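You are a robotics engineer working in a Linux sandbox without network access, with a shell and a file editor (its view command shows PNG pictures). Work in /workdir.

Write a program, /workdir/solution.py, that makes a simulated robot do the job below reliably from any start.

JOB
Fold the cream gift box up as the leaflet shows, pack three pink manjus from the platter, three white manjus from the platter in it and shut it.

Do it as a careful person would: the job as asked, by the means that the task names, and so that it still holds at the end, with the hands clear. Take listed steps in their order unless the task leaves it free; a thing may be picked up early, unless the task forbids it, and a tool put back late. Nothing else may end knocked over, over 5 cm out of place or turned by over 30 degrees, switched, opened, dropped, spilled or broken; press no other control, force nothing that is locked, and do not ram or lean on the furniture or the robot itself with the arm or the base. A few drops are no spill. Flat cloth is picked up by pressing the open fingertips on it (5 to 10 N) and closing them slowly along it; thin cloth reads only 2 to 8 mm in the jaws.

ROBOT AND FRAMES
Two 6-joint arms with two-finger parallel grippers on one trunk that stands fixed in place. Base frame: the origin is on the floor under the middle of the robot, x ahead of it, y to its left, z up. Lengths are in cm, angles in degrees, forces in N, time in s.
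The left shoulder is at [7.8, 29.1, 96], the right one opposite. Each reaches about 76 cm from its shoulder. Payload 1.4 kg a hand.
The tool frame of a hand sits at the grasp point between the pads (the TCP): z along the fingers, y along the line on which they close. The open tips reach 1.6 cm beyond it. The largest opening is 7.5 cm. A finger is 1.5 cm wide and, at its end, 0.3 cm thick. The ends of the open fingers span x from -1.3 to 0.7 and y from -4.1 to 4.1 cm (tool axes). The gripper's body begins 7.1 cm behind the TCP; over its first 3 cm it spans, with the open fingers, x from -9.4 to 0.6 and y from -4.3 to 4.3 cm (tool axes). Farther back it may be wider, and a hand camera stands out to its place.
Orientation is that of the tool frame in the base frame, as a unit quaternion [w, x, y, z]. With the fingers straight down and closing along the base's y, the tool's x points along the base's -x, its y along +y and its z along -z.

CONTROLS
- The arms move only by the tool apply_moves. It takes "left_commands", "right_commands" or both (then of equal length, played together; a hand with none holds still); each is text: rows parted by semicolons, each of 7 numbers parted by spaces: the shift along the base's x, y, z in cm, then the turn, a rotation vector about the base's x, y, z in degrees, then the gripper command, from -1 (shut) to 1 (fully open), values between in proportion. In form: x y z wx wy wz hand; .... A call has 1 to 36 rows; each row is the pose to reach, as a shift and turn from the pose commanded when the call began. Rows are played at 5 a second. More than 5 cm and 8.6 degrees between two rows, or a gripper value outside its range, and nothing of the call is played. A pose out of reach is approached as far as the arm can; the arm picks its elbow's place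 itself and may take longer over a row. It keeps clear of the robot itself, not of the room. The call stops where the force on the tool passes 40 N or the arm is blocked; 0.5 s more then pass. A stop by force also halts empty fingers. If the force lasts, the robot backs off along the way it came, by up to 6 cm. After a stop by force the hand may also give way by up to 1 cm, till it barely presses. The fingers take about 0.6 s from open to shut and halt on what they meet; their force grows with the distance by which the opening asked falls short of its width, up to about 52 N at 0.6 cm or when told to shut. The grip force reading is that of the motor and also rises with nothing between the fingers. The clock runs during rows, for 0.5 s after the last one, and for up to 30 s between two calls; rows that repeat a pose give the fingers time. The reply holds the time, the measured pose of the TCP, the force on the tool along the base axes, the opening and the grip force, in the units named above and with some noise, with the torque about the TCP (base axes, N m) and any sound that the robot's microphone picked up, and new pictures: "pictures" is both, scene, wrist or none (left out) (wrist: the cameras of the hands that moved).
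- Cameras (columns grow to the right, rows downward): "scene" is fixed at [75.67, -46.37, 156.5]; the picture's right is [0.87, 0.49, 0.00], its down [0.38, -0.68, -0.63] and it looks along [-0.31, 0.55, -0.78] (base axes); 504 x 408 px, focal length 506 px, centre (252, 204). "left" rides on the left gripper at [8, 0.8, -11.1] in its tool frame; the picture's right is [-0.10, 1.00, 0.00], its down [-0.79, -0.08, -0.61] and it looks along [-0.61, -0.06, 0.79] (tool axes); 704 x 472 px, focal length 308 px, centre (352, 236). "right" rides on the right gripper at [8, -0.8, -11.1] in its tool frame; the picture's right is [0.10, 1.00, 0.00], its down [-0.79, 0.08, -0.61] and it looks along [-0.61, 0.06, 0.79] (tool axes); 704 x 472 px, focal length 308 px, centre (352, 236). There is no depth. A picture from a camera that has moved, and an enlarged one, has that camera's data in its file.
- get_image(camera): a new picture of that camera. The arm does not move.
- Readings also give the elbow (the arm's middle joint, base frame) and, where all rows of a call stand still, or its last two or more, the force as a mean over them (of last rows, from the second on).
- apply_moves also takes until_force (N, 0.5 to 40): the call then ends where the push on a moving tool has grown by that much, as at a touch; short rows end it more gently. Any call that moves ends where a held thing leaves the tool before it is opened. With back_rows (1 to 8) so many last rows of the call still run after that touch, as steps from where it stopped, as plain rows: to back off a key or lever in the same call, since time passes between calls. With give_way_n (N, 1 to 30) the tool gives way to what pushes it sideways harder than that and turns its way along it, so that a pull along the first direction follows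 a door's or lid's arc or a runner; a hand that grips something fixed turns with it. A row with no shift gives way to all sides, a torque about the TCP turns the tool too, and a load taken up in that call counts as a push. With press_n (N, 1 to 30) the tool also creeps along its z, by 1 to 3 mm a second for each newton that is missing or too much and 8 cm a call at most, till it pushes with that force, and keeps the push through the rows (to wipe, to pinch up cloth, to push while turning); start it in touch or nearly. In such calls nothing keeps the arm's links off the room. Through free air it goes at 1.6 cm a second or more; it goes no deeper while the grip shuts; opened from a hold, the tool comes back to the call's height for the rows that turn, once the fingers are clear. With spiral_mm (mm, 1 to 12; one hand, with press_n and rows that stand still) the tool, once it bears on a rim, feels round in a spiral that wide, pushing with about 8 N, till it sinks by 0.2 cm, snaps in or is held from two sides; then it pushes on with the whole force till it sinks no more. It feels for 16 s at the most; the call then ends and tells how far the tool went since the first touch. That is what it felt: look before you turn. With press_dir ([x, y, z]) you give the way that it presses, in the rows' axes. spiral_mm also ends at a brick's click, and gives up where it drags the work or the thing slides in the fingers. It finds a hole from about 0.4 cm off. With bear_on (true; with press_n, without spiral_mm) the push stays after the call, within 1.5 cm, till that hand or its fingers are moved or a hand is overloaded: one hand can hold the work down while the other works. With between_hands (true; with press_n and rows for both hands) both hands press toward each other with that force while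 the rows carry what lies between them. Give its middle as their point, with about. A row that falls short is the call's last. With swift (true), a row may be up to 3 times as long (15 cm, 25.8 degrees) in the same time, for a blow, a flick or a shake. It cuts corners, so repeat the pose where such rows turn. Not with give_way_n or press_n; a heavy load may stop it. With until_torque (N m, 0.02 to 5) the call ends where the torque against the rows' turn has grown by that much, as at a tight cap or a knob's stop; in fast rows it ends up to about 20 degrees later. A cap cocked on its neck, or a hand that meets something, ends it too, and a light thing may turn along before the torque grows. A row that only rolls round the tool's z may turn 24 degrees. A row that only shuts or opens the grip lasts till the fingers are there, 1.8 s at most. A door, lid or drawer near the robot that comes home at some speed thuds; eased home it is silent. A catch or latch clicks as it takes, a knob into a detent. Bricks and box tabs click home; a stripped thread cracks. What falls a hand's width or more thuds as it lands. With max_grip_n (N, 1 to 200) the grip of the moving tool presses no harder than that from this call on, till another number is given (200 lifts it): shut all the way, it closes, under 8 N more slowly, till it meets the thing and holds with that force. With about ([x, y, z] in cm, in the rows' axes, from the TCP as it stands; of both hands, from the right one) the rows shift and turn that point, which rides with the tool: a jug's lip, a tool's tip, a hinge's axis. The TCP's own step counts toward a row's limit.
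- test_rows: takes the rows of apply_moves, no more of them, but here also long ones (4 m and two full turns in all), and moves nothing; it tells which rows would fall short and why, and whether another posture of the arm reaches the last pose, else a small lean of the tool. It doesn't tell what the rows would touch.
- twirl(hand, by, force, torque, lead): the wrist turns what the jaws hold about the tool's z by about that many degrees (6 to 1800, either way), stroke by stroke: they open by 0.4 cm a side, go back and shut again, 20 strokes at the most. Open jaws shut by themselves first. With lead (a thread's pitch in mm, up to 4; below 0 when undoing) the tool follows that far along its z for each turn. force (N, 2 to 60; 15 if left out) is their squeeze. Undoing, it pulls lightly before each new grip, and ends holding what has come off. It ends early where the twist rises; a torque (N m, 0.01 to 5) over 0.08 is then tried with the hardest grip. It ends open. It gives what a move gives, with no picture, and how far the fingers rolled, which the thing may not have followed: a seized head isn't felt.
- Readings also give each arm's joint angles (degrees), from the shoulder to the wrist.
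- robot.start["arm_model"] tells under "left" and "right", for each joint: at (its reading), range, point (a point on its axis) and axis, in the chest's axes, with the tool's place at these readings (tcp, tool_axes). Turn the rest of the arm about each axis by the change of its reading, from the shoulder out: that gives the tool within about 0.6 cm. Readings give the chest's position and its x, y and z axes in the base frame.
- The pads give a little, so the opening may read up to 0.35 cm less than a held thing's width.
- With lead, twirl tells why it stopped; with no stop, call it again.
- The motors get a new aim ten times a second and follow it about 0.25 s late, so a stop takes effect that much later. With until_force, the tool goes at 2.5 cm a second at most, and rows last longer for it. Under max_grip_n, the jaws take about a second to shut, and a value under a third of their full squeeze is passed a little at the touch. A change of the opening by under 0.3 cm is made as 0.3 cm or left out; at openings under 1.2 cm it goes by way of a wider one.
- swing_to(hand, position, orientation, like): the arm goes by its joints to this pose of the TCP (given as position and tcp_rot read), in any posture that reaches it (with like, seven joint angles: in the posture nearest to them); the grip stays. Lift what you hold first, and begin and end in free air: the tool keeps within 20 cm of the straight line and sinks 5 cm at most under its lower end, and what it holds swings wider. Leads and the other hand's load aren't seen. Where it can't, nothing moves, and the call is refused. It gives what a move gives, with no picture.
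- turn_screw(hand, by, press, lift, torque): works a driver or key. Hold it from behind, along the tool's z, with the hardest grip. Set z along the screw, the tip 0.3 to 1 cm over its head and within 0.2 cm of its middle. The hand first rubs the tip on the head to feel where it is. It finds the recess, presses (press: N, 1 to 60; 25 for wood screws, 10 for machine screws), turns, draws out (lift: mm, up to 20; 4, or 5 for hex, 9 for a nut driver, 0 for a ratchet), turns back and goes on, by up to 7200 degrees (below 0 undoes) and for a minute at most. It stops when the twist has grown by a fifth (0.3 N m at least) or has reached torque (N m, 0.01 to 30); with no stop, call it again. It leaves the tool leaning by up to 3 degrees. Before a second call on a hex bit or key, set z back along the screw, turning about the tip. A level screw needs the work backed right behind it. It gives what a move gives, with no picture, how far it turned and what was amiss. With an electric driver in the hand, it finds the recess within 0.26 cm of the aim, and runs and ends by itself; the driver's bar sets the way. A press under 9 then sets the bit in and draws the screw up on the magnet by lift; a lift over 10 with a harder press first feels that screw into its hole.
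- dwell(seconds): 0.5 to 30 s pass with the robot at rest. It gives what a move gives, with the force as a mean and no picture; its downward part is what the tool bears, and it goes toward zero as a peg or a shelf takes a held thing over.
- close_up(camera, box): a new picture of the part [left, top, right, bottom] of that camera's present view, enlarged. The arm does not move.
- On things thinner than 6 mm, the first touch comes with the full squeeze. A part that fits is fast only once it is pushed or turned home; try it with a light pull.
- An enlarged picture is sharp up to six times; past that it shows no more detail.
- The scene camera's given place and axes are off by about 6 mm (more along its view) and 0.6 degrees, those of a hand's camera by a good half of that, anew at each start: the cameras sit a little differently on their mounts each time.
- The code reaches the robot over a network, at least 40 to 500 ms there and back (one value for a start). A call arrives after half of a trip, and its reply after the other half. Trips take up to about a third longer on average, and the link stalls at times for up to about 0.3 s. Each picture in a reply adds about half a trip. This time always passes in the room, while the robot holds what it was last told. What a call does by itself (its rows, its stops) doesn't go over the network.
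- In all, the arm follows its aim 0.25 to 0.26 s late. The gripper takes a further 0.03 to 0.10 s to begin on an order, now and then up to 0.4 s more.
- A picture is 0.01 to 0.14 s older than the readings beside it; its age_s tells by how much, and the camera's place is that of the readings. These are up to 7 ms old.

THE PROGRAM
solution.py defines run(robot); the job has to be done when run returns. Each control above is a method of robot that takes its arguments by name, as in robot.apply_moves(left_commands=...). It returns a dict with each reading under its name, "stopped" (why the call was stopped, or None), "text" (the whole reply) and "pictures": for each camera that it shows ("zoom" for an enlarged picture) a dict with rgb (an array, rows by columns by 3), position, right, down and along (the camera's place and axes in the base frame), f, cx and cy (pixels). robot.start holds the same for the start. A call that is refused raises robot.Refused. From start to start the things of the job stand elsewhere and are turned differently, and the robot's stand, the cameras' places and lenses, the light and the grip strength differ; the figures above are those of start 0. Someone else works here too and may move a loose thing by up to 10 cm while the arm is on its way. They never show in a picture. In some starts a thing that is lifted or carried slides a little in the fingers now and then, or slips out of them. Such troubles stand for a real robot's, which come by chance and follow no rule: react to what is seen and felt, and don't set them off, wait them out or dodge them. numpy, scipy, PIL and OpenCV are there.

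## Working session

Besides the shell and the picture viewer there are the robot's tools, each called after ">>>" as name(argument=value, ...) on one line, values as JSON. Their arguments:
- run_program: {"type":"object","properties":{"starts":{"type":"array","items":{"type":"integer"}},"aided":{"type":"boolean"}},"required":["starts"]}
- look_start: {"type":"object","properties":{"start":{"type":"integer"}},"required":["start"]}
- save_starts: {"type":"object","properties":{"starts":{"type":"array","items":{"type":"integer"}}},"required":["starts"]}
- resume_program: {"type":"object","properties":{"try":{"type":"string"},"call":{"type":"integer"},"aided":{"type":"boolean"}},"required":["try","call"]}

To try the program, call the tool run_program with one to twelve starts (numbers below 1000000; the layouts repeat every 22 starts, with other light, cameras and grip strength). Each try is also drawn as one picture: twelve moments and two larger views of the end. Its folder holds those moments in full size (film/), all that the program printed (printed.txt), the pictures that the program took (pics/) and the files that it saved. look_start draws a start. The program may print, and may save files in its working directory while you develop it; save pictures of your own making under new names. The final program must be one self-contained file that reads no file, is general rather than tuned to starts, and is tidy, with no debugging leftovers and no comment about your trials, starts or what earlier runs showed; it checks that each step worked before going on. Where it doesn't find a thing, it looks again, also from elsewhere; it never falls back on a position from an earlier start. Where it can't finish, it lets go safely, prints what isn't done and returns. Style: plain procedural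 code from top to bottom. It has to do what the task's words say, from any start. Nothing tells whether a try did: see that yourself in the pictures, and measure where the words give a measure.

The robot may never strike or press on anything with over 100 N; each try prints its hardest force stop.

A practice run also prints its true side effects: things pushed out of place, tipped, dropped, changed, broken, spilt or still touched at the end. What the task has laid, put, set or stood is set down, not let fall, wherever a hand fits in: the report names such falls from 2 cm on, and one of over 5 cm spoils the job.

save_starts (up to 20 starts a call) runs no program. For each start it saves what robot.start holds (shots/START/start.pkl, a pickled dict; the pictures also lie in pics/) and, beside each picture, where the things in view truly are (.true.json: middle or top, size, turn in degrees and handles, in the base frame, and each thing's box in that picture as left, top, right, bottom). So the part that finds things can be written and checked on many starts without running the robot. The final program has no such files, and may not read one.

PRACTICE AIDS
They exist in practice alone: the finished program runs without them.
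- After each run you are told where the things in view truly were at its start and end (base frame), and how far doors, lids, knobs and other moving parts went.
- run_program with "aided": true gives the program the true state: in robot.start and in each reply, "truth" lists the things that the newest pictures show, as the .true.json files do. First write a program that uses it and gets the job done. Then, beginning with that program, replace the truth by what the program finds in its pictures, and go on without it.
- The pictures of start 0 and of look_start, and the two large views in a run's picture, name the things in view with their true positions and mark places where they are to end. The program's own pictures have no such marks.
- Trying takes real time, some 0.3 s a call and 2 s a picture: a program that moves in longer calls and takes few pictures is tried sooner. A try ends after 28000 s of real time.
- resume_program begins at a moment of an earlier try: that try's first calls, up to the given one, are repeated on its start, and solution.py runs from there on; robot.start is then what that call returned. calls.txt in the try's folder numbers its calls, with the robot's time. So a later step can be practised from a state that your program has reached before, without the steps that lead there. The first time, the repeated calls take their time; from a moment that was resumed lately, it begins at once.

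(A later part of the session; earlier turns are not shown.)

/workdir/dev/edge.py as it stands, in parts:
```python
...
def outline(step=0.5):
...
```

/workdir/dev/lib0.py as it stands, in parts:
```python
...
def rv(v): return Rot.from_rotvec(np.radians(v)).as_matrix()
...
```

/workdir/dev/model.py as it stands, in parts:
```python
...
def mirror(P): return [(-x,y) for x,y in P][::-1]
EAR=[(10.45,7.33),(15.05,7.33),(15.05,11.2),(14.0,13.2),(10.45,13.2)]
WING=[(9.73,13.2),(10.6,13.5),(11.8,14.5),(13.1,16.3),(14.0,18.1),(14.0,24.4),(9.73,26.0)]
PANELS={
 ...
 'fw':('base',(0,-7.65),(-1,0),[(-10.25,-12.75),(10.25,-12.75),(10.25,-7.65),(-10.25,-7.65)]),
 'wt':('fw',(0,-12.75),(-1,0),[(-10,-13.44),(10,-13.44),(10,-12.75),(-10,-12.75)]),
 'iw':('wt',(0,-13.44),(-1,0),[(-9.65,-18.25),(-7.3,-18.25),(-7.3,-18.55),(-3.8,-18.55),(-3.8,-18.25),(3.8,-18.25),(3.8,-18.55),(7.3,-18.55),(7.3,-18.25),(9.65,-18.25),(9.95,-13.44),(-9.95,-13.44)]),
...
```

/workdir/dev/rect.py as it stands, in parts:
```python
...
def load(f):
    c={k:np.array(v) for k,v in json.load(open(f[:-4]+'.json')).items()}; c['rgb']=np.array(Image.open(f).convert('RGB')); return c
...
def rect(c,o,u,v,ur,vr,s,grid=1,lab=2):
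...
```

```bash
cd /workdir/dev; cat > core.py <<'E'
import numpy as np
import cv2
from scipy.ndimage import map_coordinates
from scipy.optimize import least_squares
from scipy.spatial.transform import Rotation

HANDS = ('left', 'right')
JOINTS = [0, 1, 3, 4, 5, 6]
CHEST = np.array([0.0, 0.0, 96.0])
LAG = np.array([0.33, 0.8, 0.45, 0.35, 0.45, 0.3])
STIFFNESS = np.array([80.0, 80.0, 80.0, 10.0, 10.0, 10.0])
TIP = np.array([0.0, 0.0, 1.6])
UP = np.array([0.0, 0.0, 1.0])
S = {}


class Trouble(Exception):
    """A step that could not be done."""


# ---------------------------------------------------------------- geometry

def unit(v):
    v = np.array(v, float)
    return v / np.linalg.norm(v)


def turn(v):
    """Rotation matrix of a rotation vector in degrees."""
    x, y, z = np.radians(v)
    a = np.sqrt(x * x + y * y + z * z)
    if a < 1e-9:
        return np.eye(3)
    K = np.array([[0, -z, y], [z, 0, -x], [-y, x, 0]]) / a
    return np.eye(3) + np.sin(a) * K + (1 - np.cos(a)) * K @ K


def rotvec(R):
    return np.degrees(Rotation.from_matrix(R).as_rotvec())


def frame(z, x=None, y=None):
    """Tool axes from the fingers' direction and a hint for its x or y axis."""
    z = unit(z)
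    if x is not None:
        x = unit(np.array(x, float) - z * (z @ x))
        return np.c_[x, np.cross(z, x), z]
    y = unit(np.array(y, float) - z * (z @ y))
    return np.c_[np.cross(y, z), y, z]


# ---------------------------------------------------------------- arm model

def chain(h, q):
    """Nominal TCP, tool axes, joint points and joint axes at the angles q."""
    m = S['arm'][h]
    R, t, P, A = np.eye(3), CHEST, np.empty((6, 3)), np.empty((6, 3))
    for j in range(6):
        P[j], A[j] = R @ m['point'][j] + t, R @ m['axis'][j]
        R = R @ turn(m['axis'][j] * (q[j] - m['at'][j]))
        t = P[j] - R @ m['point'][j]
    return R @ m['tcp'] + t, R @ m['axes'], P, A


def gravity_torques(O, P, A):
    centres = np.array([(P[1] + P[2]) / 2, (P[2] + P[3]) / 2, P[3], P[4], P[5] + 4 * O[:, 2]])
    weights = np.triu(np.ones((6, 6)))[:, 1:] * [0.137, 0.098, 0.044, 0.039, 0.088]
    arms = weights @ centres - weights.sum(1)[:, None] * P
    return arms[:, 0] * A[:, 1] - arms[:, 1] * A[:, 0]


def true_chain(h, q, cal=None):
    """As chain, with the joint offsets, the sag and the mounting found by calibration."""
    c = S['cal'][h] if cal is None else cal
    _, O, P, A = chain(h, q)
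    T, O, P, A = chain(h, q + c[0:6] + c[6:12] * gravity_torques(O, P, A))
    R, pivot = turn(c[12:15]), np.array([40.0, 15.0, 72.0])
    shift = pivot + c[15:18] - R @ pivot
    return R @ (T + O @ c[18:21]) + shift, R @ O, P @ R.T + shift, A @ R.T


def solve(h, p, R, q, model=true_chain, rounds=40):
    """Joint angles for a TCP pose, and how far they fall short of it."""
    lo, hi = S['arm'][h]['range']
    for _ in range(rounds):
        T, O, P, A = model(h, q)
        e = np.r_[p - T, 20 * np.radians(rotvec(R @ O.T))]
        if np.abs(e).max() < 0.005:
            break
        J = np.r_[np.cross(A, T - P).T, 20 * A.T]
        d = np.degrees(np.linalg.solve(J.T @ J + 0.3 * np.eye(6), J.T @ e))
        q = np.clip(q + d * min(1, 25 / np.abs(d).max()), lo + 1.5, hi - 1.5)
    return q, np.abs(e).max()


def reading(h):
    r = S['reply']
    w, x, y, z = r[h + '_tcp_rot']
    return np.array(r[h + '_position'], float), Rotation.from_quat([x, y, z, w]).as_matrix()


def joints(h):
    """Measured joint angles, with the play of the first joint taken off."""
    q = np.array(S['reply'][h + '_joint angles'])[JOINTS]
    q[0] -= 0.16 * np.tanh((S['sent'][h][0] - q[0]) / 0.1)
    return q


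def pose(h):
    """Where the middle between the fingertips truly is, and the tool's axes."""
    T, O = true_chain(h, joints(h))[:2]
    return T + O @ TIP, O


# ---------------------------------------------------------------- motion

def begin(robot):
    S.update(robot=robot, reply=robot.start, arm={}, cal={}, sent={}, command={}, aim={}, grip={}, lag={}, mount={})
    for h in HANDS:
        m = robot.start['arm_model'][h]
        part = {k: np.array(m[k], float)[JOINTS] for k in ('at', 'point', 'axis', 'range')}
        S['arm'][h] = dict(at=part['at'], point=part['point'], axis=[unit(a) for a in part['axis']],
                           range=part['range'].T, tcp=np.array(m['tcp']),
                           axes=Rotation.from_matrix(np.array(m['tool_axes']).T).as_matrix())
        S['cal'][h] = CAL_MEAN.copy()
        S['grip'][h] = 7.5
        restart(h)


def restart(h):
    """Take the measured pose as the commanded one, as the robot does at a stop."""
    S['sent'][h] = np.array(S['reply'][h + '_joint angles'])[JOINTS]
    S['command'][h] = chain(h, S['sent'][h])[:2]
    S['aim'][h] = S['sent'][h].copy()
    S['lag'][h] = np.zeros(6)


def call(name, **arguments):
    reply = getattr(S['robot'], name)(**arguments)
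    if 'left_position' in reply:
        S['reply'] = reply
    return reply


def aim(h):
    """The fingertip pose that the hand was last sent to."""
    T, O = true_chain(h, S['aim'][h])[:2]
    return T + O @ TIP, O


def way(p=None, R=None, gap=None, push=None):
    """A waypoint: fingertip place, tool axes, opening and a force to exert. None keeps the last."""
    return dict(p=None if p is None else np.array(p, float), R=R, gap=gap, push=push)


def plan(paths, speed=3.0, spin=6.0):
    """Rows of joint angles, opening and force that lead through the waypoints of each hand."""
    rows = {h: [] for h in paths}
    last = {h: (*aim(h), S['grip'][h], S.get('push', {}).get(h, np.zeros(3)), S['aim'][h]) for h in paths}
    for i in range(max(len(v) for v in paths.values())):
        goal, n = {}, 1
        for h, path in paths.items():
            w = path[i] if i < len(path) else way()
            goal[h] = [old if w[k] is None else w[k] for k, old in zip(('p', 'R', 'gap', 'push'), last[h])]
            n = max(n, np.linalg.norm(goal[h][0] - last[h][0]) / speed,
                    np.linalg.norm(rotvec(goal[h][1] @ last[h][1].T)) / spin,
                    np.linalg.norm(np.subtract(goal[h][3], last[h][3])) / 2.0)
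        n = int(np.ceil(n - 1e-3))
        for h in paths:
            p0, R0, gap0, push0, q = last[h]
            p1, R1, gap1, push1 = goal[h]
            for f in np.arange(1, n + 1) / n:
                R = turn(f * rotvec(R1 @ R0.T)) @ R0
                q, short = solve(h, p0 + f * (p1 - p0) - R @ TIP, R, q)
                if short > 0.3:
                    raise Trouble('the %s hand cannot reach %s' % (h, np.round(p1, 1)))
                rows[h].append((q, gap0 + f * (gap1 - gap0), push0 + f * (np.array(push1) - push0)))
            last[h] = (p1, R1, gap1, np.array(push1, float), q)
    return rows


def play(rows, hold=0, **options):
    """Send planned rows, leading each joint by its friction and by the force it is to exert."""
    rows = {h: r + r[-1:] * hold for h, r in rows.items()}
    for first in range(0, len(next(iter(rows.values()))), 36):
        commands = {}
        for h in rows:
            lines, (p0, R0) = [], S['command'][h]
            for q, gap, push in rows[h][first:first + 36]:
                S['lag'][h] = np.clip(S['lag'][h] + 4 * (q - S['aim'][h]), -LAG, LAG)
                T, O, P, A = chain(h, q)
                torque = np.cross(A, T + O @ TIP - P) @ push / 100
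                lo, hi = S['arm'][h]['range']
                S['sent'][h] = np.clip(q + S['lag'][h] + np.degrees(torque / STIFFNESS), lo + 0.3, hi - 0.3)
                S['aim'][h], S['grip'][h] = q, gap
                S.setdefault('push', {})[h] = push
                S['command'][h] = p, R = chain(h, S['sent'][h])[:2]
                lines.append(' '.join('%.3f' % v for v in (*(p - p0), *rotvec(R @ R0.T), np.clip(gap / 3.75 - 1, -1, 1))))
            commands[h + '_commands'] = '; '.join(lines)
        reply = call('apply_moves', pictures='none', **commands, **options)
        if reply['stopped'] or 'out of reach' in reply['text']:
            for h in rows:
                restart(h)
                S['push'][h] = np.zeros(3)
            return reply['stopped'] or 'out of reach'
    return None


def move(speed=3.0, spin=6.0, hold=0, options=None, **paths):
    return play(plan({h: w if isinstance(w, list) else [w] for h, w in paths.items()}, speed, spin), hold, **(options or {}))


# ---------------------------------------------------------------- calibration
# joint offsets, sag per N m, base turn and shift, tool shift, camera turn and shift
CAL_MEAN = np.r_[np.zeros(6), 0, 0.07, 0.04, 0.5, 0.4, 0, np.zeros(15)]
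CAL_SPREAD = np.r_[1, 1, 1, 1.5, 1.5, 4, 1e-3, 0.02, 0.04, 0.1, 0.3, 1e-3, [0.6] * 3, [0.8] * 3, [0.1] * 3, [0.35] * 3, [0.35] * 3]


def camera_pose(h, q, cal=None):
    c = S['cal'][h] if cal is None else cal
    T, O = true_chain(h, q, c)[:2]
    R, t = S['mount'][h]
    return O @ turn(c[21:24]) @ R, T + O @ (t + c[24:27])
E
cat > devlib.py <<'E'

# ======== dev helpers
import pickle, os
from PIL import Image
np.set_printoptions(precision=2, suppress=True, linewidth=200)
D={'n':0,'T':{},'log':[]}
_call=call
def note(r):
    t=r.get('truth')
    if t:
        for x in t:
            k=x['name'].replace('cream gift box','').strip() or 'box'
            if 'now' in x: k=''.join(w[0] for w in k.split())
            D['T'][k]=dict(x,n=D['n'])
        D['manju']=[x for x in t if 'manju' in x['name']]
def call(name,**k):
    r=_call(name,**k); D['n']+=1; note(r)
    if name not in ('close_up','get_image'):
        for l in r['text'].split('\n'):
            if not l.startswith(('clock','left_','right_','chest','left joints allow','right joints allow','stops so far')): print('   #',D['n'],l[:260])
        D['log'].append(({h:S['sent'][h].copy() for h in HANDS},{a:b for a,b in r.items() if a not in('pictures','text','truth')}))
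    try: pickle.dump(({a:b for a,b in S.items() if a not in('robot','reply')},{a:b for a,b in D.items() if a!='log'}),open('state_%d.pkl'%D['n'],'wb'))
    except Exception as e: print('pickle',e)
    return r
def resume(robot,run,n):
    import glob
    a,b=pickle.load(open(glob.glob('/workdir/runs/%s*/'%run)[0]+'state_%d.pkl'%n,'rb')); S.update(a); D.update(b); S['robot']=robot; S['reply']=robot.start; note(robot.start)
def tbox():
    b=D['T']['box']; return np.array([b['centre'][0],b['centre'][1],72.0]),turn([0,0,b['yaw']])
def angles():
    return ' '.join(f"{k}={v['now']:.0f}" for k,v in D['T'].items() if 'now' in v and v['n']==D['n'])
def show(tag='',hands=HANDS):
    r=S['reply']; o,B=S.get('box') or tbox(); s=f"[{D['n']}] {tag}"
    for h in hands:
        p,R=pose(h); a,Ra=aim(h)
        s+=f" {h[0].upper()} {B.T@(p-o)} e{(B.T@(p-a)).round(2)} r{np.linalg.norm(rotvec(R@Ra.T)):.0f} F{(B.T@r[h+'_contact_force']).round(0)} g{r[h+'_finger_gap']:.2f}"
    b=D['T'].get('box')
    print(s.replace('  ',' ').replace('[ ','['),angles(),(f"box{(B.T@(np.array(b['centre'])-o)).round(1)} {b['yaw']:.0f} t{b['tilt']}" if b and b['n']==D['n'] else ''))
E
cat > vis0.py <<'E'

# ---------------------------------------------------------------- seeing (first version)
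def project(pic, R, t, P):
    d = (P - t) @ R
    z = np.maximum(d[..., 2:], 1)
    return pic['f'] * d[..., :2] / z + [pic['cx'], pic['cy']]

def given(pic):
    return Rotation.from_matrix(np.c_[pic['right'], pic['down'], pic['along']]).as_matrix(), np.array(pic['position'], float)

def fingertip_pixel(red, guess):
    x0, y0 = int(guess[0]) - 25, int(guess[1]) - 25
    g = cv2.GaussianBlur(red.astype(np.float32), (0, 0), 0.7)[y0:y0 + 60, x0:x0 + 50]
    lo, hi = np.percentile(g[45:], 15), np.median(g[:8])
    dark = np.clip((hi - g) / (hi - lo), 0, 1)
    _, labels = cv2.connectedComponents(cv2.morphologyEx((dark > 0.5).astype(np.uint8), cv2.MORPH_OPEN, np.ones((3, 3))))
    ys, xs = np.nonzero(labels == np.bincount(labels[-1][labels[-1] > 0]).argmax())
    top = ys.min()
    column = xs[ys <= top + 2].mean()
    profile = map_coordinates(dark, [np.arange(top - 3, top + 3), np.full(6, column)], order=1)
    return np.array([x0 + column + 0.5, y0 + top + 3 - np.clip(profile / profile[-1], 0, 1).sum()])

FINGERTIPS = np.array([[0.58, -3.96, 1.58], [0.58, 3.96, 1.58]])

def calibrate(h, views):
    """views: (joint angles, picture, camera axes, camera place)"""
    pic = views[0][1]
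    R, t = S['mount'][h]
    red = np.max([v[1]['rgb'][..., 0] for v in views], 0)
    seen = np.array([fingertip_pixel(red, u) for u in project(pic, R, t, FINGERTIPS)])
    def residuals(x):
        c = CAL_MEAN + x * CAL_SPREAD
        out = [x, (project(pic, turn(c[21:24]) @ R, t + c[24:27], FINGERTIPS) - seen).ravel() / 0.5]
        for q, _, Rc, tc in views:
            Rm, tm = camera_pose(h, q, c)
            lever = 22 * Rc[:, 2]
            out += [rotvec(Rm @ Rc.T) / 0.15, (tm + Rm @ Rc.T @ lever - tc - lever) / 0.05]
        return np.concatenate(out)
    fit = least_squares(residuals, (S['cal'][h] - CAL_MEAN) / CAL_SPREAD, loss='soft_l1', f_scale=2.5, max_nfev=15)
    S['cal'][h] = CAL_MEAN + fit.x * CAL_SPREAD
    return fit.fun, seen - project(pic, R, t, FINGERTIPS)
E
cat > an4.py <<'E'
exec(open('core.py').read()); exec(open('devlib.py').read()); exec(open('vis0.py').read())
import types,time
for d,k in (('../runs/009_start2',2),('../runs/009_start9',9)):
    st=pickle.load(open(f'../shots/{k}/start.pkl','rb')); begin(types.SimpleNamespace(start=st))
    log,b,AM=pickle.load(open(d+'/fit.pkl','rb')); raw=pickle.load(open(d+'/log.pkl','rb'))[0]
    for h in HANDS:
        V=[];M=[]
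        for l,r in zip(log,raw):
            if l['h']==h and l['good']>0.8:
                qc=solve(h,*l['cmd'][:2],l['q'],chain)[0]; q=l['q'].copy(); q[0]-=0.16*np.tanh((qc[0]-q[0])/0.1)
                V.append((q,r['pic'],*l['cam'])); T,O=chain(h,l['q'])[:2]; R,t=given(r['pic']); M.append(np.r_[rotvec(O.T@R),O.T@(t-T)])
        if k==9 and h=='right': continue
        print(h,np.mean(M,0),np.std(M,0)); m=np.mean(M,0); S['mount'][h]=(turn(m[:3]),m[3:])
        for n in (len(V),6,4):
            S['cal'][h]=CAL_MEAN.copy(); t0=time.time(); f,tp=calibrate(h,V[:n]); c=S['cal'][h]
            if n==len(V): ref=[true_chain(h,v[0])[0] for v in V]; print(tp.ravel(),f[27:31],c,sep='\n')
            E=np.array([true_chain(h,v[0])[0] for v in V])-ref
            print(n,'res',f[31:].reshape(-1,6).std(0),'tip diff',E.mean(0),E.std(0),round(time.time()-t0,1))
E
python3 an4.py
```

```text
left [-28.37 -31.43  91.82   8.07   0.73 -11.01] [0.06 0.06 0.06 0.05 0.03 0.03]
[-4.65  0.43 -1.33  0.97]
[-0.04  0.75  0.13 -0.89]
[ 0.05 -1.36  0.93  0.9  -0.18 -4.87  0.    0.05  0.07  0.5   0.46  0.   -0.   -0.   -0.    1.02 -0.15 -0.22 -0.09 -0.04  0.02  0.   -0.    0.   -0.14  0.13  0.28]
22 res [1.97 0.86 1.17 1.19 1.23 0.85] tip diff [0. 0. 0.] [0. 0. 0.] 1.7
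6 res [1.34 0.74 0.71 1.08 0.57 0.68] tip diff [ 0.01 -0.02  0.01] [0.03 0.04 0.04] 0.5
4 res [0.58 0.55 0.87 0.29 0.42 0.66] tip diff [-0.03 -0.01 -0.03] [0.03 0.05 0.03] 0.4
right [-30.53 -27.78  81.1    7.99  -0.79 -11.06] [0.09 0.1  0.04 0.05 0.09 0.03]
[13.82  9.5   4.21  9.62]
[-1.1   1.08  0.88 -1.17]
[-0.22 -0.55 -0.01  0.51  1.73  2.74  0.    0.07  0.02  0.54  0.32  0.    0.    0.   -0.    0.06  0.27 -0.04 -0.06  0.06  0.11 -0.    0.   -0.    0.72 -0.51 -0.38]
22 res [1.6  2.67 1.47 1.15 1.51 2.73] tip diff [0. 0. 0.] [0. 0. 0.] 2.0
6 res [1.42 1.1  1.25 0.55 0.5  2.74] tip diff [-0.06 -0.08  0.01] [0.07 0.05 0.04] 0.6
4 res [1.73 1.1  1.41 0.11 0.68 2.07] tip diff [-0.02 -0.09  0.07] [0.06 0.08 0.09] 0.3
left [-28.45 -31.34  91.75   8.05   0.83 -11.06] [0.04 0.04 0.04 0.05 0.04 0.02]
[-0.98 -0.3  -4.54 -0.35]
[-0.52 -0.31  0.55  0.27]
[-0.03 -1.34  0.82 -1.67  0.08 -1.41 -0.    0.09 -0.03  0.54  0.18  0.   -0.    0.    0.   -0.2  -0.03 -0.08 -0.07 -0.01  0.06 -0.    0.   -0.    0.11  0.14 -0.24]
22 res [1.56 1.93 1.3  1.58 1.5  1.31] tip diff [0. 0. 0.] [0. 0. 0.] 1.8
6 res [1.17 0.95 0.98 0.37 0.9  0.9 ] tip diff [-0.    0.03  0.  ] [0.05 0.04 0.02] 0.5
4 res [1.27 1.04 1.16 0.36 0.43 0.92] tip diff [ 0.02  0.04 -0.01] [0.06 0.03 0.02] 0.3
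```

```bash
cd /workdir/dev; sed -i 's/if a < 1e-9:/if a < 1e-15:/' core.py; python3 an4.py
```

```text
left [-28.37 -31.43  91.82   8.07   0.73 -11.01] [0.06 0.06 0.06 0.05 0.03 0.03]
[-4.65  0.43 -1.33  0.97]
[-0.16  0.14  0.16 -0.29]
[ 0.   -0.06  0.57  1.28 -0.54 -4.95 -0.    0.05  0.03  0.54  0.74 -0.   -0.06 -0.89 -0.1   1.34 -0.2   0.35 -0.09  0.    0.02  0.2  -0.43 -0.11 -0.05  0.16  0.34]
22 res [0.78 0.72 0.41 1.03 0.88 0.48] tip diff [0. 0. 0.] [0. 0. 0.] 2.2
6 res [0.45 0.69 0.24 0.91 0.43 0.22] tip diff [ 0.02 -0.01  0.02] [0.03 0.04 0.02] 0.6
4 res [0.47 0.45 0.36 0.15 0.29 0.26] tip diff [-0.01 -0.   -0.02] [0.03 0.05 0.03] 0.4
right [-30.53 -27.78  81.1    7.99  -0.79 -11.06] [0.09 0.1  0.04 0.05 0.09 0.03]
[13.82  9.5   4.21  9.62]
[-0.96  0.26  0.92 -0.34]
[-0.09  0.15 -0.03  0.35  1.07  3.45 -0.    0.04  0.04  0.48  0.54  0.   -0.29 -1.02  0.13  0.42  0.06  0.26 -0.09  0.    0.1   0.28  0.39 -0.17  0.63 -0.48 -0.44]
22 res [0.46 0.71 0.78 1.02 1.02 0.76] tip diff [0. 0. 0.] [0. 0. 0.] 2.4
6 res [0.49 1.   1.04 0.48 0.34 0.61] tip diff [-0.05 -0.03  0.01] [0.06 0.03 0.03] 0.7
4 res [0.34 0.78 1.13 0.42 0.4  0.75] tip diff [-0.04 -0.06  0.05] [0.05 0.04 0.03] 0.3
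left [-28.45 -31.34  91.75   8.05   0.83 -11.06] [0.04 0.04 0.04 0.05 0.04 0.02]
[-0.98 -0.3  -4.54 -0.35]
[-0.47 -0.02  0.4   0.  ]
[-0.06 -0.19  0.3  -1.57 -0.42 -1.46 -0.    0.05  0.02  0.52  0.84 -0.   -0.06 -0.85  0.02  0.02 -0.    0.35 -0.06  0.02  0.05 -0.18  0.46  0.01  0.01  0.1  -0.31]
22 res [0.81 0.98 0.91 1.04 1.11 0.67] tip diff [0. 0. 0.] [0. 0. 0.] 1.7
6 res [0.73 0.91 0.66 0.49 0.74 0.47] tip diff [ 0.01  0.03 -0.01] [0.04 0.04 0.03] 0.5
4 res [0.64 1.   0.5  0.35 0.3  0.45] tip diff [ 0.03  0.05 -0.02] [0.05 0.05 0.04] 0.4
```

```bash
cd /workdir/dev; cat > an5.py <<'E'
from edge import *
from lib0 import *
import edge
data=[]
for d in ('../runs/009_start2','../runs/009_start9'):
    log,b,AM=pickle.load(open(d+'/fit.pkl','rb')); raw=pickle.load(open(d+'/log.pkl','rb'))[0]; cc=np.array([*b['centre'][:2],72.3]); B=rv([0,0,b['yaw']])
    for l,r in zip(log,raw):
        if l['good']>0.8: data.append([r['pic'],B.T@l['cam'][0],B.T@(l['cam'][1]-cc)])
P,N=outline(0.25)
# group by edge, mirrored
key=[(round(abs(n[0])*np.sign(n[0]*p[0]),2),round(n[1],2),round(p@n,2),round(abs(p[0])>10.3),int(np.sign(p[1]))*int(abs(p[1])>7.3)) for p,n in zip(P,N)]
keys=sorted(set(key)); gid=np.array([keys.index(k) for k in key]); off=np.zeros(len(keys))
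for it in range(4):
    A=np.eye(len(keys))*3; g=-off*3; cnt=np.zeros(len(keys))
    for D in data:
        c,Rc,tc=D; Q=P+N*off[gid][:,None]; Rc,tc,e,ok=fit(c,Rc,tc,Q,N,ranges=(4,3)); D[1:]=Rc,tc
        u=project(c,Rc,tc,Q[ok])[0]; t=project(c,Rc,tc,Q[ok]+0.01*np.cross([0,0,1],N[ok]))[0]-u; n=np.c_[t[:,1],-t[:,0]]; n/=np.linalg.norm(n,axis=1)[:,None]
        s=((project(c,Rc,tc,Q[ok]+0.01*N[ok])[0]-u)*n).sum(1)/0.01; n*=np.sign(s)[:,None]; s=np.abs(s)
        Jc=np.stack([((project(c,Rot.from_rotvec(x[:3]).as_matrix()@Rc,tc+x[3:],Q[ok])[0]-u)*n).sum(1)/1e-4 for x in np.eye(6)*1e-4],1)
        Jo=np.zeros((len(e),len(keys))); Jo[np.arange(len(e)),gid[ok]]=s; w=1/np.sqrt(1+(e/0.7)**2); Jc*=w[:,None]; Jo*=w[:,None]
        Jo2=Jo-Jc@np.linalg.lstsq(Jc,Jo,rcond=None)[0]; A+=Jo2.T@Jo2; g-=Jo2.T@(e*w); np.add.at(cnt,gid[ok],1)
    # gauge: keep the sides' outer edges and the mean of the ear ends
    for kk,k in enumerate(keys):
        if k[:3]==(1.0,0.0,15.2): A[kk,kk]+=1e8
    v=np.array([(k[1] if abs(k[2]-13.2)<0.01 and abs(k[1])==1 else 0) for k in keys]); A+=1e8*np.outer(v,v)
    off+=np.linalg.solve(A,g)
for k,o,c in zip(keys,off,cnt): print([float(x) for x in k],round(o,2),int(c))
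E
python3 an5.py
```

```text
Traceback (most recent call last):
  File "/workdir/dev/an5.py", line 11, in <module>
    key=[(round(abs(n[0])*np.sign(n[0]*p[0]),2),round(n[1],2),round(p@n,2),round(abs(p[0])>10.3),int(np.sign(p[1]))*int(abs(p[1])>7.3)) for p,n in zip(P,N)]
                                                                           ~~~~~^^^^^^^^^^^^^^^^
TypeError: type numpy.bool doesn't define __round__ method
```

```bash
cd /workdir/dev; sed -i 's/round(abs(p\[0\])>10.3)/int(abs(p[0])>10.3)/' an5.py; python3 an5.py
```

```text
[-1.0, -0.0, -10.45, 1.0, -1.0] 0.01 2140
[-1.0, -0.0, -10.45, 1.0, 1.0] 0.01 2119
[-1.0, 0.0, -7.4, 0.0, 0.0] -0.0 243
[-1.0, -0.0, -3.8, 0.0, -1.0] -0.14 55
[0.0, -1.0, 6.65, 0.0, 0.0] 0.04 1778
[0.0, -1.0, 7.35, 0.0, -1.0] -0.05 110
[0.0, -1.0, 7.35, 1.0, -1.0] -0.08 73
[0.0, -1.0, 12.75, 0.0, -1.0] -0.02 77
[0.0, -1.0, 13.2, 1.0, -1.0] 0.01 947
[0.0, -1.0, 18.25, 0.0, -1.0] -0.03 1422
[0.0, -1.0, 18.55, 0.0, -1.0] -0.03 854
[0.0, 1.0, -7.15, 0.0, 0.0] 0.01 1731
[0.0, 1.0, 7.35, 0.0, 1.0] 0.04 107
[0.0, 1.0, 7.35, 1.0, 1.0] 0.05 81
[0.0, 1.0, 12.78, 0.0, 1.0] 0.07 174
[0.0, 1.0, 13.2, 1.0, 1.0] 0.01 1106
[0.0, 1.0, 27.1, 0.0, 1.0] -0.05 118
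[0.0, 1.0, 31.3, 0.0, 1.0] 0.05 1753
[0.33, -0.95, -9.31, 0.0, 1.0] -0.17 173
[0.33, -0.95, -9.31, 1.0, 1.0] -0.14 83
[0.35, 0.94, 27.76, 0.0, 1.0] 0.33 120
[0.35, 0.94, 27.76, 1.0, 1.0] 0.33 891
[0.64, -0.77, -3.59, 1.0, 1.0] -0.07 475
[0.81, -0.59, 1.08, 1.0, 1.0] -0.05 586
[0.89, -0.46, 18.53, 1.0, -1.0] -0.01 549
[0.89, -0.45, 4.43, 1.0, 1.0] -0.06 534
[0.89, 0.46, 18.53, 1.0, 1.0] -0.01 680
[0.96, 0.26, 16.03, 0.0, 1.0] -0.0 959
[1.0, -0.06, 10.77, 0.0, -1.0] -0.11 1224
[1.0, 0.0, 3.75, 0.0, 0.0] -0.0 256
[1.0, -0.0, 7.3, 0.0, -1.0] -0.09 57
[1.0, -0.0, 9.73, 0.0, 1.0] 0.04 464
[1.0, -0.0, 10.0, 0.0, -1.0] -0.16 156
[1.0, -0.0, 10.15, 0.0, -1.0] 0.0 108
[1.0, -0.0, 10.15, 0.0, 1.0] -0.03 1969
[1.0, -0.0, 10.25, 0.0, -1.0] 0.0 1905
[1.0, -0.0, 14.0, 1.0, 1.0] -0.04 1504
[1.0, -0.0, 15.05, 1.0, -1.0] -0.04 1155
[1.0, -0.0, 15.05, 1.0, 1.0] -0.04 1202
[1.0, -0.0, 15.2, 1.0, 0.0] -0.0 4836
```

```bash
cd /workdir/dev; python3 - <<'E'
s=open('model.py').read()
s=s.replace("EAR=[(10.45,7.33),(15.05,7.33),(15.05,11.2),(14.0,13.2),(10.45,13.2)]","EAR=[(10.45,7.35),(15.0,7.35),(15.0,11.25),(14.0,13.2),(10.45,13.2)]")
s=s.replace("WING=[(9.73,13.2),(10.6,13.5),(11.8,14.5),(13.1,16.3),(14.0,18.1),(14.0,24.4),(9.73,26.0)]","WING=[(9.75,13.35),(10.55,13.65),(11.75,14.55),(13.05,16.3),(13.95,18.15),(13.95,24.75),(9.75,26.35)]")
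s=s.replace("9.73","9.75").replace("9.65","9.55").replace("9.95","9.85").replace("(-10,-13.44),(10,-13.44),(10,-12.75),(-10,-12.75)","(-9.85,-13.44),(9.85,-13.44),(9.85,-12.75),(-9.85,-12.75)").replace("7.3,","7.2,").replace("3.8,","3.95,").replace("-6.65","-6.69").replace("31.3","31.35").replace("18.25","18.22").replace("18.55","18.52")
open('model.py','w').write(s)
from rect import *
from lib0 import rv
ims=[]
for k in (1,9,21):
    c=load(f'../shots/{k}/pics/000_scene.png'); ims.append(rect(c,[0,0,89],np.array([1,0,0]),np.array([0,1,0]),(-20,30),(-20,50),8,5,10))
A=np.hstack(ims); ims=[]
import json
for k in (2,17,19):
    c=load(f'../shots/{k}/pics/000_scene.png'); T=json.load(open(f'../shots/{k}/pics/000_scene.true.json'))['things']; m=np.mean([t['centre'] for t in T if 'manju' in t['name']],0)
    B=rv([0,0,-45]); ims.append(rect(c,[m[0],m[1],72],B[:,0],B[:,1],(-65,15),(-35,60),5,5,10))
Image.fromarray(np.vstack([A,np.hstack(ims)])).save('../view/a.png')
E
```

```text
(no output)
```

View /workdir/view/a.png

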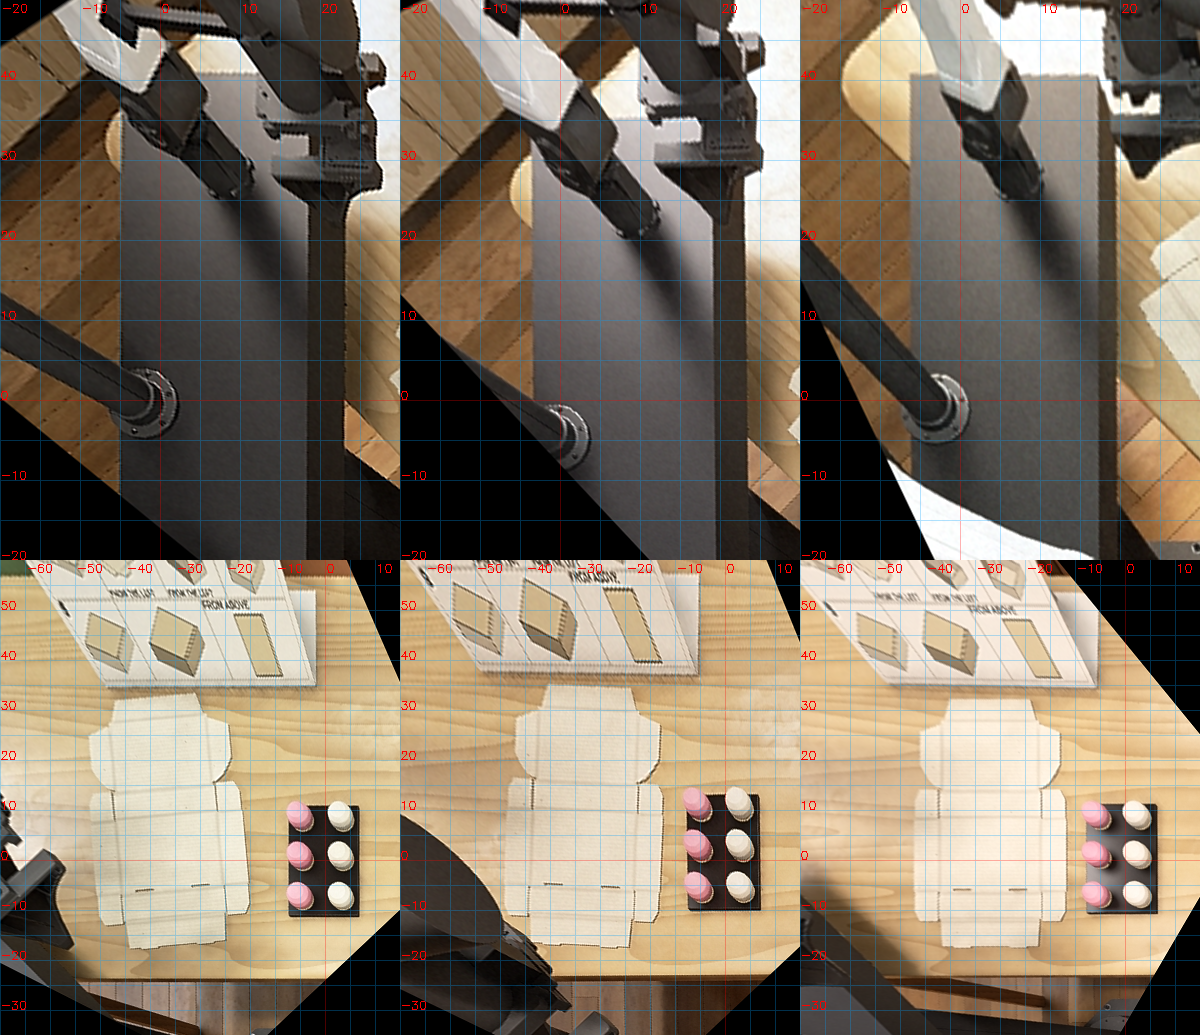

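```bash
cd /workdir
cd dev; python3 - <<'E'
s=open('core.py').read()
s=s.replace("CAL_MEAN = np.r_[np.zeros(6), 0, 0.07, 0.04, 0.5, 0.4, 0, np.zeros(15)]","CAL_MEAN = np.r_[np.zeros(6), 0, 0.05, 0.03, 0.52, 0.6, 0, 0, -0.9, 0, 0, 0, 0.3, np.zeros(9)]")
open('core.py','w').write(s)
E
cat > cal0.py <<'E'

def solve_any(h,p,R):
    return solve(h,p-R@TIP,R,S['arm'][h]['at'].copy(),rounds=80)
def radial(h,p):
    r=np.array(p)-[6,30 if h=='left' else -30,0]; r[2]=0; return unit(r)
def tool(h,p,pitch,side=0,roll=0):
    r=radial(h,p); t=np.cross(UP,r)
    return turn(side*r)@turn(-pitch*t)@frame(-UP,x=-r)@turn([0,0,roll])
PARK={'left':[30,46,88],'right':[30,-32,88]}
def park(h): return way(PARK[h],tool(h,PARK[h],15))
def dev_calibrate():
    o,B=tbox(); S['box']=(o,B); top=o+[0,0,0.3]
    move(left=way([31,aim('left')[0][1]+4,93],tool('left',[31,20,0],15)),right=park('right'))
    for h in HANDS:
        V=[];M=[]
        for pitch,side,roll,dx,dy in ((10,0,0,0,0),(30,20,45,-4,0),(45,0,0,3,3),(30,-20,-45,0,-3),(20,10,-10,5,0)):
            tg=o+B@[dx,dy-(4 if h=='right' else 0),0]; R=tool(h,tg,pitch,side,roll); p=tg+[0,0,10]
            d=R@unit([-0.35,0,0.93]); cam=R@[8,0,-12.7]; p=tg+d*(10+cam[2])/d[2]-cam
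            while solve_any(h,p+3*radial(h,p),R)[1]>0.1: p=p-radial(h,p)
            move(hold=1,**{h:way(p,R)}); pic=call('get_image',camera=h)['pictures'][h]
            Rc,tc=given(pic); T,O=chain(h,np.array(S['reply'][h+'_joint angles'])[JOINTS])[:2]; M.append(np.r_[rotvec(O.T@Rc),O.T@(tc-T)])
            Rc,tc,e,ok=fit(pic,B.T@Rc,B.T@(tc-top),ranges=(40,30,20,20,12,8,5,3,3))
            if (np.abs(e)<1).mean()>0.7: V.append((joints(h),pic,B@Rc,top+B@tc))
        m=np.mean(M,0); S['mount'][h]=(turn(m[:3]),m[3:]); f,tp=calibrate(h,V)
        print(h,len(V),f[31:].reshape(-1,6).std(0),f[27:31],S['cal'][h])
        move(**{h:park(h)})
    call('get_image',camera='scene')
E
cat > ../mk.sh <<'E'
#!/bin/bash
cd /workdir/dev
( cat core.py model.py; sed -e '/^from model/d' -e 's/project(/project0(/g' edge.py; cat vis0.py devlib.py cal0.py "$@" ) > ../solution.py
python3 -m py_compile ../solution.py
E
chmod +x ../mk.sh
cat > e3.py <<'E'
def W(x,y,z): o,B=S['box']; return o+B@[x,y,z]
def V(x,y,z): return S['box'][1]@np.array([x,y,z],float)
def zoom(p,w=50):
    c=S['scene']; u=project(c,*given(c),p); hh=w*408/504
    return call('close_up',camera='scene',box=[int(u[0]-w),int(u[1]-hh),int(u[0]+w),int(u[1]+hh)])
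def run(robot):
    begin(robot); note(robot.start); S['scene']={k:v for k,v in robot.start['pictures']['scene'].items() if k!='rgb'}
    dev_calibrate(); print('calibrated at',D['n'])
    Rr=tool('right',W(0,-3,0),30); Rl=frame(V(0.57,0,-0.82),x=V(0,-1,0))
    move(right=way(W(2,-3,6),Rr,0),left=way(W(-17,0,8),Rl,1.5)); show()
    for z in (2,1,0.6,0.3,0,-0.3):
        move(right=way(W(2,-3,z+0.3)),left=way(W(-17,0,z+0.5)),speed=1); show(z)
    for f in (4,8,12):
        move(right=way(W(2,-3,0.5),push=[0,0,-f])); show(f,['right'])
    zoom(W(-15,0,0),35)
    pickle.dump(D['log'],open('log.pkl','wb'))
E
../mk.sh e3.py
```

```text
(no output)
```

>>> run_program(starts=[0], aided=true)

```text
start 0: the program ran to its end; ended at 61 s after 35 calls; force stops 0; side effects: bun box is still touched; picture: runs/010_start0/film.png
truly, at the start (base frame, cm): cream gift box middle [40.8, 15.8, 72.1], turned -46.0 degrees; pink manju middle [63.1, 0.9, 74.2], turned -45.0 degrees; cream gift box inside top [40.9, 16.0, 72.3], turned -46.0 degrees; pink manju middle [57.6, -4.6, 74.2], turned -45.0 degrees; pink manju middle [52.1, -10.1, 74.2], turned -45.0 degrees; white manju middle [57.8, -15.8, 74.2], turned -45.0 degrees; white manju middle [63.3, -10.2, 74.2], turned -45.0 degrees; white manju middle [68.8, -4.7, 74.2], turned -45.0 degrees; cream gift box left front ear middle [24.6, 17.9, 72.1], turned to -0.0 degrees (shut 90.0, open 0.0); cream gift box front wall middle [33.4, 8.8, 72.1], turned to -0.0 degrees (shut 90.0, open 0.0); cream gift box wall top middle [31.3, 6.8, 72.1], turned to -0.0 degrees (shut 90.0, open 0.0); cream gift box left side middle [32.0, 25.0, 72.1], turned to 0.0 degrees (shut 90.0, open 0.0); cream gift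 box inner wall middle [29.3, 4.8, 72.1], turned to -0.0 degrees (shut 90.0, open 0.0); cream gift box right front ear middle [42.2, -0.4, 72.1], turned to -0.0 degrees (shut 90.0, open 0.0); cream gift box left back ear middle [39.3, 32.1, 72.1], turned to 0.0 degrees (shut 90.0, open 0.0); cream gift box back wall middle [48.2, 22.9, 72.1], turned to -0.0 degrees (shut 90.0, open 0.0)
truly, at the end (base frame, cm): cream gift box middle [40.8, 15.9, 72.1], turned -46.0 degrees; pink manju middle [63.1, 0.9, 74.2], turned -45.0 degrees; cream gift box inside top [40.9, 16.0, 72.3], turned -46.0 degrees; pink manju middle [57.6, -4.6, 74.2], turned -45.0 degrees; pink manju middle [52.1, -10.1, 74.2], turned -45.0 degrees; white manju middle [57.8, -15.8, 74.2], turned -45.0 degrees; white manju middle [63.3, -10.2, 74.2], turned -45.0 degrees; white manju middle [68.8, -4.7, 74.2], turned -45.0 degrees; cream gift box front wall middle [33.4, 8.8, 72.2], turned to 0.0 degrees (shut 90.0, open 0.0); cream gift box left side middle [32.0, 25.1, 72.2], turned to 0.0 degrees (shut 90.0, open 0.0); cream gift box wall top middle [31.3, 6.8, 72.2], turned to -0.0 degrees (shut 90.0, open 0.0); cream gift box right side middle [49.6, 6.7, 72.1], turned to 0.0 degrees (shut 90.0, open 0.0); cream gift box inner wall middle [29.3, 4.9, 72.2], turned to -0.0 degrees (shut 90.0, open 0.0); cream gift box right front ear middle [42.2, -0.4, 72.2], turned to 0.0 degrees (shut 90.0, open 0.0); cream gift box left front ear middle [24.6, 18.0, 72.2], turned to 0.0 degrees (shut 90.0, open 0.0); cream gift box left back ear middle [39.4, 32.1, 72.2], turned to 0.0 degrees (shut 90.0, open 0.0)
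truly, parts that move: cream gift box left front ear turns from 90 (shut) to 0 (open) degrees: -0 at the start, -0 to -0 on the way, 0 at the end; cream gift box front wall turns from 90 (shut) to 0 (open) degrees: -0 at the start, -0 to -0 on the way, 0 at the end; cream gift box wall top turns from 90 (shut) to 0 (open) degrees: -0 at the start, -0 to -0 on the way, -0 at the end; cream gift box left side turns from 90 (shut) to 0 (open) degrees: 0 at the start, 0 to 0 on the way, 0 at the end; cream gift box inner wall turns from 90 (shut) to 0 (open) degrees: -0 at the start, -0 to -0 on the way, -0 at the end; cream gift box right front ear turns from 90 (shut) to 0 (open) degrees: -0 at the start, -0 to -0 on the way, 0 at the end; cream gift box left back ear turns from 90 (shut) to 0 (open) degrees: 0 at the start, 0 to 0 on the way, 0 at the end; cream gift box back wall turns from 90 (shut) to 0 (open) degrees: -0 at the start, -0 to -0 on the way, -0 at the end
box[0.  0.  0.1] -46 t0
   # 26 left hand out of reach, approached as far as the arm can: row 3 (row 3: the arm would meet the robot's body; short by 0.6 cm and 0.0 degrees)
[26] 2 L [-17.06 -0.39  5.59] e[0. 0. 0.] r0 F[-1. -0. 1.] g1.52 R [1.84 -3.09 3.93] e[0. 0. 0.] r0 F[-1. -1. 0.] g0.00 lfe=-0 fw=-0 wt=-0 ls=0 iw=-0 rfe=-0 lbe=0 rs=0 box[0.  0.  0.1] -46 t0
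   # 27 left hand out of reach, approached as far as the arm can: row 1 (row 1: the arm would meet the robot's body; short by 1.2 cm and 1.0 degrees)
[27] 1 L [-17.06 -0.39  5.59] e[0. 0. 0.] r0 F[1. 0. 1.] g1.52 R [1.85 -3.63 2.39] e[0. 0. 0.] r0 F[0. -0. 1.] g0.00 lfe=-0 fw=-0 wt=-0 ls=0 iw=-0 rfe=-0 lbe=0 rs=0 box[0.  0.  0.1] -46 t0
   # 28 left hand out of reach, approached as far as the arm can: row 1 (row 1: the arm would meet the robot's body; short by 1.3 cm and 1.0 degrees)
[28] 0.6 L [-17.04 -0.37  5.63] e[0. 0. 0.] r0 F[-0. 0. -0.] g1.52 R [2.  -3.84 1.3 ] e[0. 0. 0.] r0 F[1. -2. 0.] g0.00 lfe=-0 fw=-0 wt=-0 ls=0 iw=-0 rfe=-0 lbe=0 rs=0 box[0.  0.  0.1] -46 t0
   # 29 left hand out of reach, approached as far as the arm can: row 1 (row 1: the arm would meet the robot's body; short by 1.3 cm and 1.0 degrees)
[29] 0.3 L [-17.04 -0.37  5.63] e[0. 0. 0.] r0 F[-1. -1. -0.] g1.52 R [2.08 -3.67 0.68] e[0. 0. 0.] r0 F[0. -2. 0.] g0.00 lfe=-0 fw=-0 wt=-0 ls=0 iw=-0 rfe=-0 lbe=0 rs=0 box[0.  0.  0.1] -46 t0
   # 30 left hand out of reach, approached as far as the arm can: row 1 (row 1: the arm would meet the robot's body; short by 1.4 cm and 1.0 degrees)
[30] 0 L [-17.07 -0.45  5.61] e[0. 0. 0.] r0 F[0. -1. 1.] g1.52 R [2.04 -3.47 0.48] e[0. 0. 0.] r0 F[0. -5. 2.] g0.00 lfe=0 fw=0 wt=-0 ls=0 iw=-0 rfe=0 lbe=0 rs=0 box[-0.1  0.1  0.1] -46 t0
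   # 31 left hand out of reach, approached as far as the arm can: row 1 (row 1: the arm would meet the robot's body; short by 1.2 cm and 1.0 degrees)
[31] -0.3 L [-17.07 -0.45  5.61] e[0. 0. 0.] r0 F[0. 0. 1.] g1.52 R [2.03 -3.38 0.49] e[0. 0. 0.] r0 F[-0. -3. 2.] g0.00 lfe=0 fw=0 wt=-0 ls=0 iw=-0 rfe=0 lbe=0 rs=0 box[-0.1  0.1  0.1] -46 t0
[32] 4 R [1.89 -3.52 0.35] e[-0.11 -0.52 -0.14] r2 F[-0. -3. 9.] g0.00 lfe=0 fw=0 wt=-0 ls=0 iw=-0 rfe=0 lbe=0 rs=0 box[-0.1  0.1  0.1] -46 t0
[33] 8 R [2.1 -3.53 0.29] e[0.09 -0.53 -0.21] r2 F[0. -3. 15.] g0.00 lfe=0 fw=0 wt=-0 ls=0 iw=-0 rfe=0 lbe=0 rs=0 box[-0.1  0.1  0.1] -46 t0
[34] 12 R [2.04 -3.6  0.16] e[0.04 -0.6 -0.33] r3 F[0. -6. 17.] g0.00 lfe=0 fw=0 wt=-0 ls=0 iw=-0 rfe=0 lbe=0 rs=0 box[-0.1  0.1  0.1] -46 t0
```

```bash
cd /workdir; head -5 runs/010_start0/printed.txt; python3 - <<'E'
from PIL import Image
im=Image.open('runs/010_start0/film.png'); im.crop((0,600,1280,1000)).save('view/a.png')
E
cd dev; cat > an6.py <<'E'
exec(open('core.py').read())
import pickle,types,sys
np.set_printoptions(precision=2, suppress=True, linewidth=200)
begin(types.SimpleNamespace(start=pickle.load(open('../shots/0/start.pkl','rb'))))
L=pickle.load(open(sys.argv[1]+'/log.pkl','rb'))
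for h in HANDS:
    X=[];Y=[]
    for sent,r in L:
        q=np.array(r[h+'_joint angles'])[JOINTS]; T,O,P,A=chain(h,q)
        tau=np.cross(A,T-P)@np.array(r[h+'_contact_force'])/100+A@r[h+'_wrist_torque']
        X.append(np.radians(q-sent[h])); Y.append(tau)
    X=np.array(X);Y=np.array(Y); ok=np.abs(X).sum(1)>0
    print(h,(X*Y)[ok].sum(0)/(X*X)[ok].sum(0))
    if h=='right':
        for x,y in zip(X[-4:],Y[-4:]): print(np.degrees(x),y)
E
python3 an6.py ../runs/010_start0
```

```text
   # 6 left hand out of reach, approached as far as the arm can: row 10 (row 10: the arm would meet the robot's body; short by 0.3 cm and 6.0 degrees)
left 5 [0.45 0.58 1.16 0.94 1.42 0.61] [-0.61  0.11  0.51 -0.21] [-0.91 -0.19  0.55  3.13 -1.54  1.64 -0.    0.06  0.03  0.46  0.52 -0.   -0.14 -0.98  0.1   1.87  0.04  0.33 -0.16 -0.01  0.12  0.08 -0.11 -0.03 -0.11 -0.35  0.33]
right 5 [0.31 0.58 0.62 1.72 1.45 0.37] [-0.21  0.14  0.37 -0.17] [-0.45 -0.02 -0.42 -0.96 -2.26 -0.51  0.    0.05  0.02  0.52  0.66  0.   -0.48 -1.1   0.04  0.19 -0.38  0.01 -0.04 -0.06  0.02  0.13  0.06 -0.07  0.17 -0.   -0.32]
calibrated at 24
[25] L [-16.91 -0.37  7.77] e[0.09 -0.37 -0.23] r1 F[0. 1. 1.] g1.52 R [1.84 -2.89 5.86] e[-0.16 0.11 -0.14] r0 F[1. -4. 0.] g0.00 lfe=-0 fw=-0 wt=-0 ls=0 iw=-0 rfe=-0 lbe=0 rs=0 box[0.  0.  0.1] -46 t0
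left [ 0.62 -0.01 14.14  0.06 -0.31  0.47]
right [-6.72 50.01 31.06 -5.35  1.28  0.41]
[ 0.03 -2.29  2.24 -0.74  0.01  0.02] [ 0.3  -0.52  0.3   0.45 -0.07  0.02]
[ 0.08 -1.8  -1.65  0.43 -0.16 -0.03] [ 0.42 -3.99 -1.52  0.14 -0.14  0.03]
[-0.02 -2.9  -3.3  -0.44 -0.25 -0.14] [ 0.12 -6.84 -3.13 -0.18 -0.06  0.07]
[-0.02 -3.8  -5.26 -1.   -0.44 -0.15] [ 0.37 -7.66 -2.96  0.31 -0.09  0.02]
```

View /workdir/view/a.png

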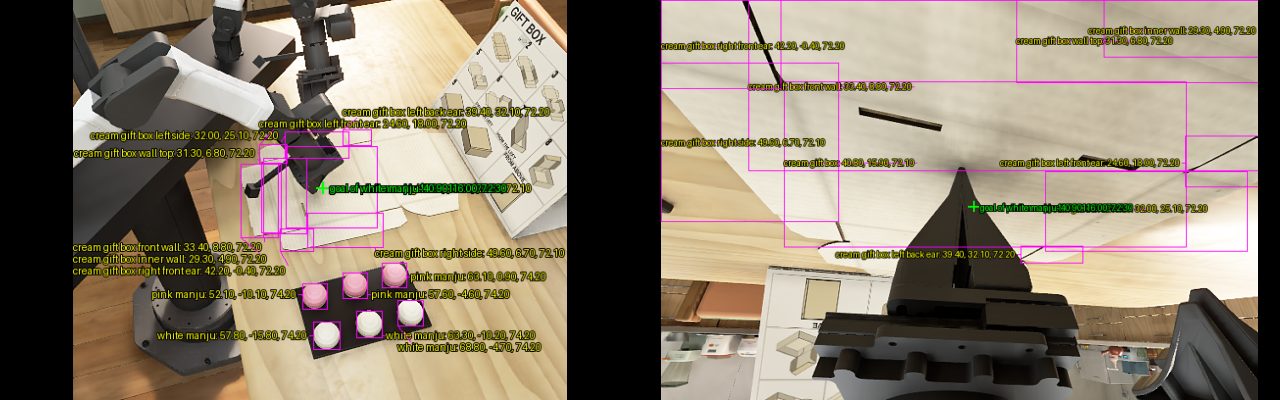

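```bash
cd /workdir; cd dev; cat >> cal0.py <<'E'
def W(x,y,z): o,B=S['box']; return o+B@[x,y,z]
def V(x,y,z): return S['box'][1]@np.array([x,y,z],float)
def zoom(p,w=50):
    c=S['scene']; u=project(c,*given(c),p); hh=w*408/504
    return call('close_up',camera='scene',box=[int(u[0]-w),int(u[1]-hh),int(u[0]+w),int(u[1]+hh)])
def cs(a): return np.cos(np.radians(a)),np.sin(np.radians(a))
E
cat > e3.py <<'E'
def run(robot):
    resume(robot,'010',24)
    Rr=tool('right',W(0,-3,0),30); Rl=frame(V(0.42,0,-0.9),x=V(0,1,0))
    move(right=way(W(2,-3,6),Rr,0),left=way(W(-17,0,8),Rl,0)); show()
    move(right=way(W(2,-3,0.6)),left=way(W(-16.3,0,1)),speed=1.5); show()
    move(right=way(push=[0,0,-10]),left=way(W(-16.3,0,0.1),push=[0,0,-1]),speed=0.5); show()
    move(left=way(W(-15.4,0,0.1)),speed=0.5); show()
    move(left=way(push=V(4,0,0))); show()
    for a in (5,10,20,30,45):
        c,s=cs(a)
        move(left=way(W(-10.15-5.25*c,0,0.1+5.25*s),push=V(4*c,0,-4*s)),speed=0.3); show(a,['left'])
    zoom(W(-15,0,0),35)
    move(left=way(W(-18,0,3),push=[0,0,0])); show('off',['left'])
    call('dwell',seconds=5); show('5s',['left'])
    call('dwell',seconds=20); show('25s',['left'])
    pickle.dump(D['log'],open('log.pkl','wb'))
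E
../mk.sh e3.py
```

```text
(no output)
```

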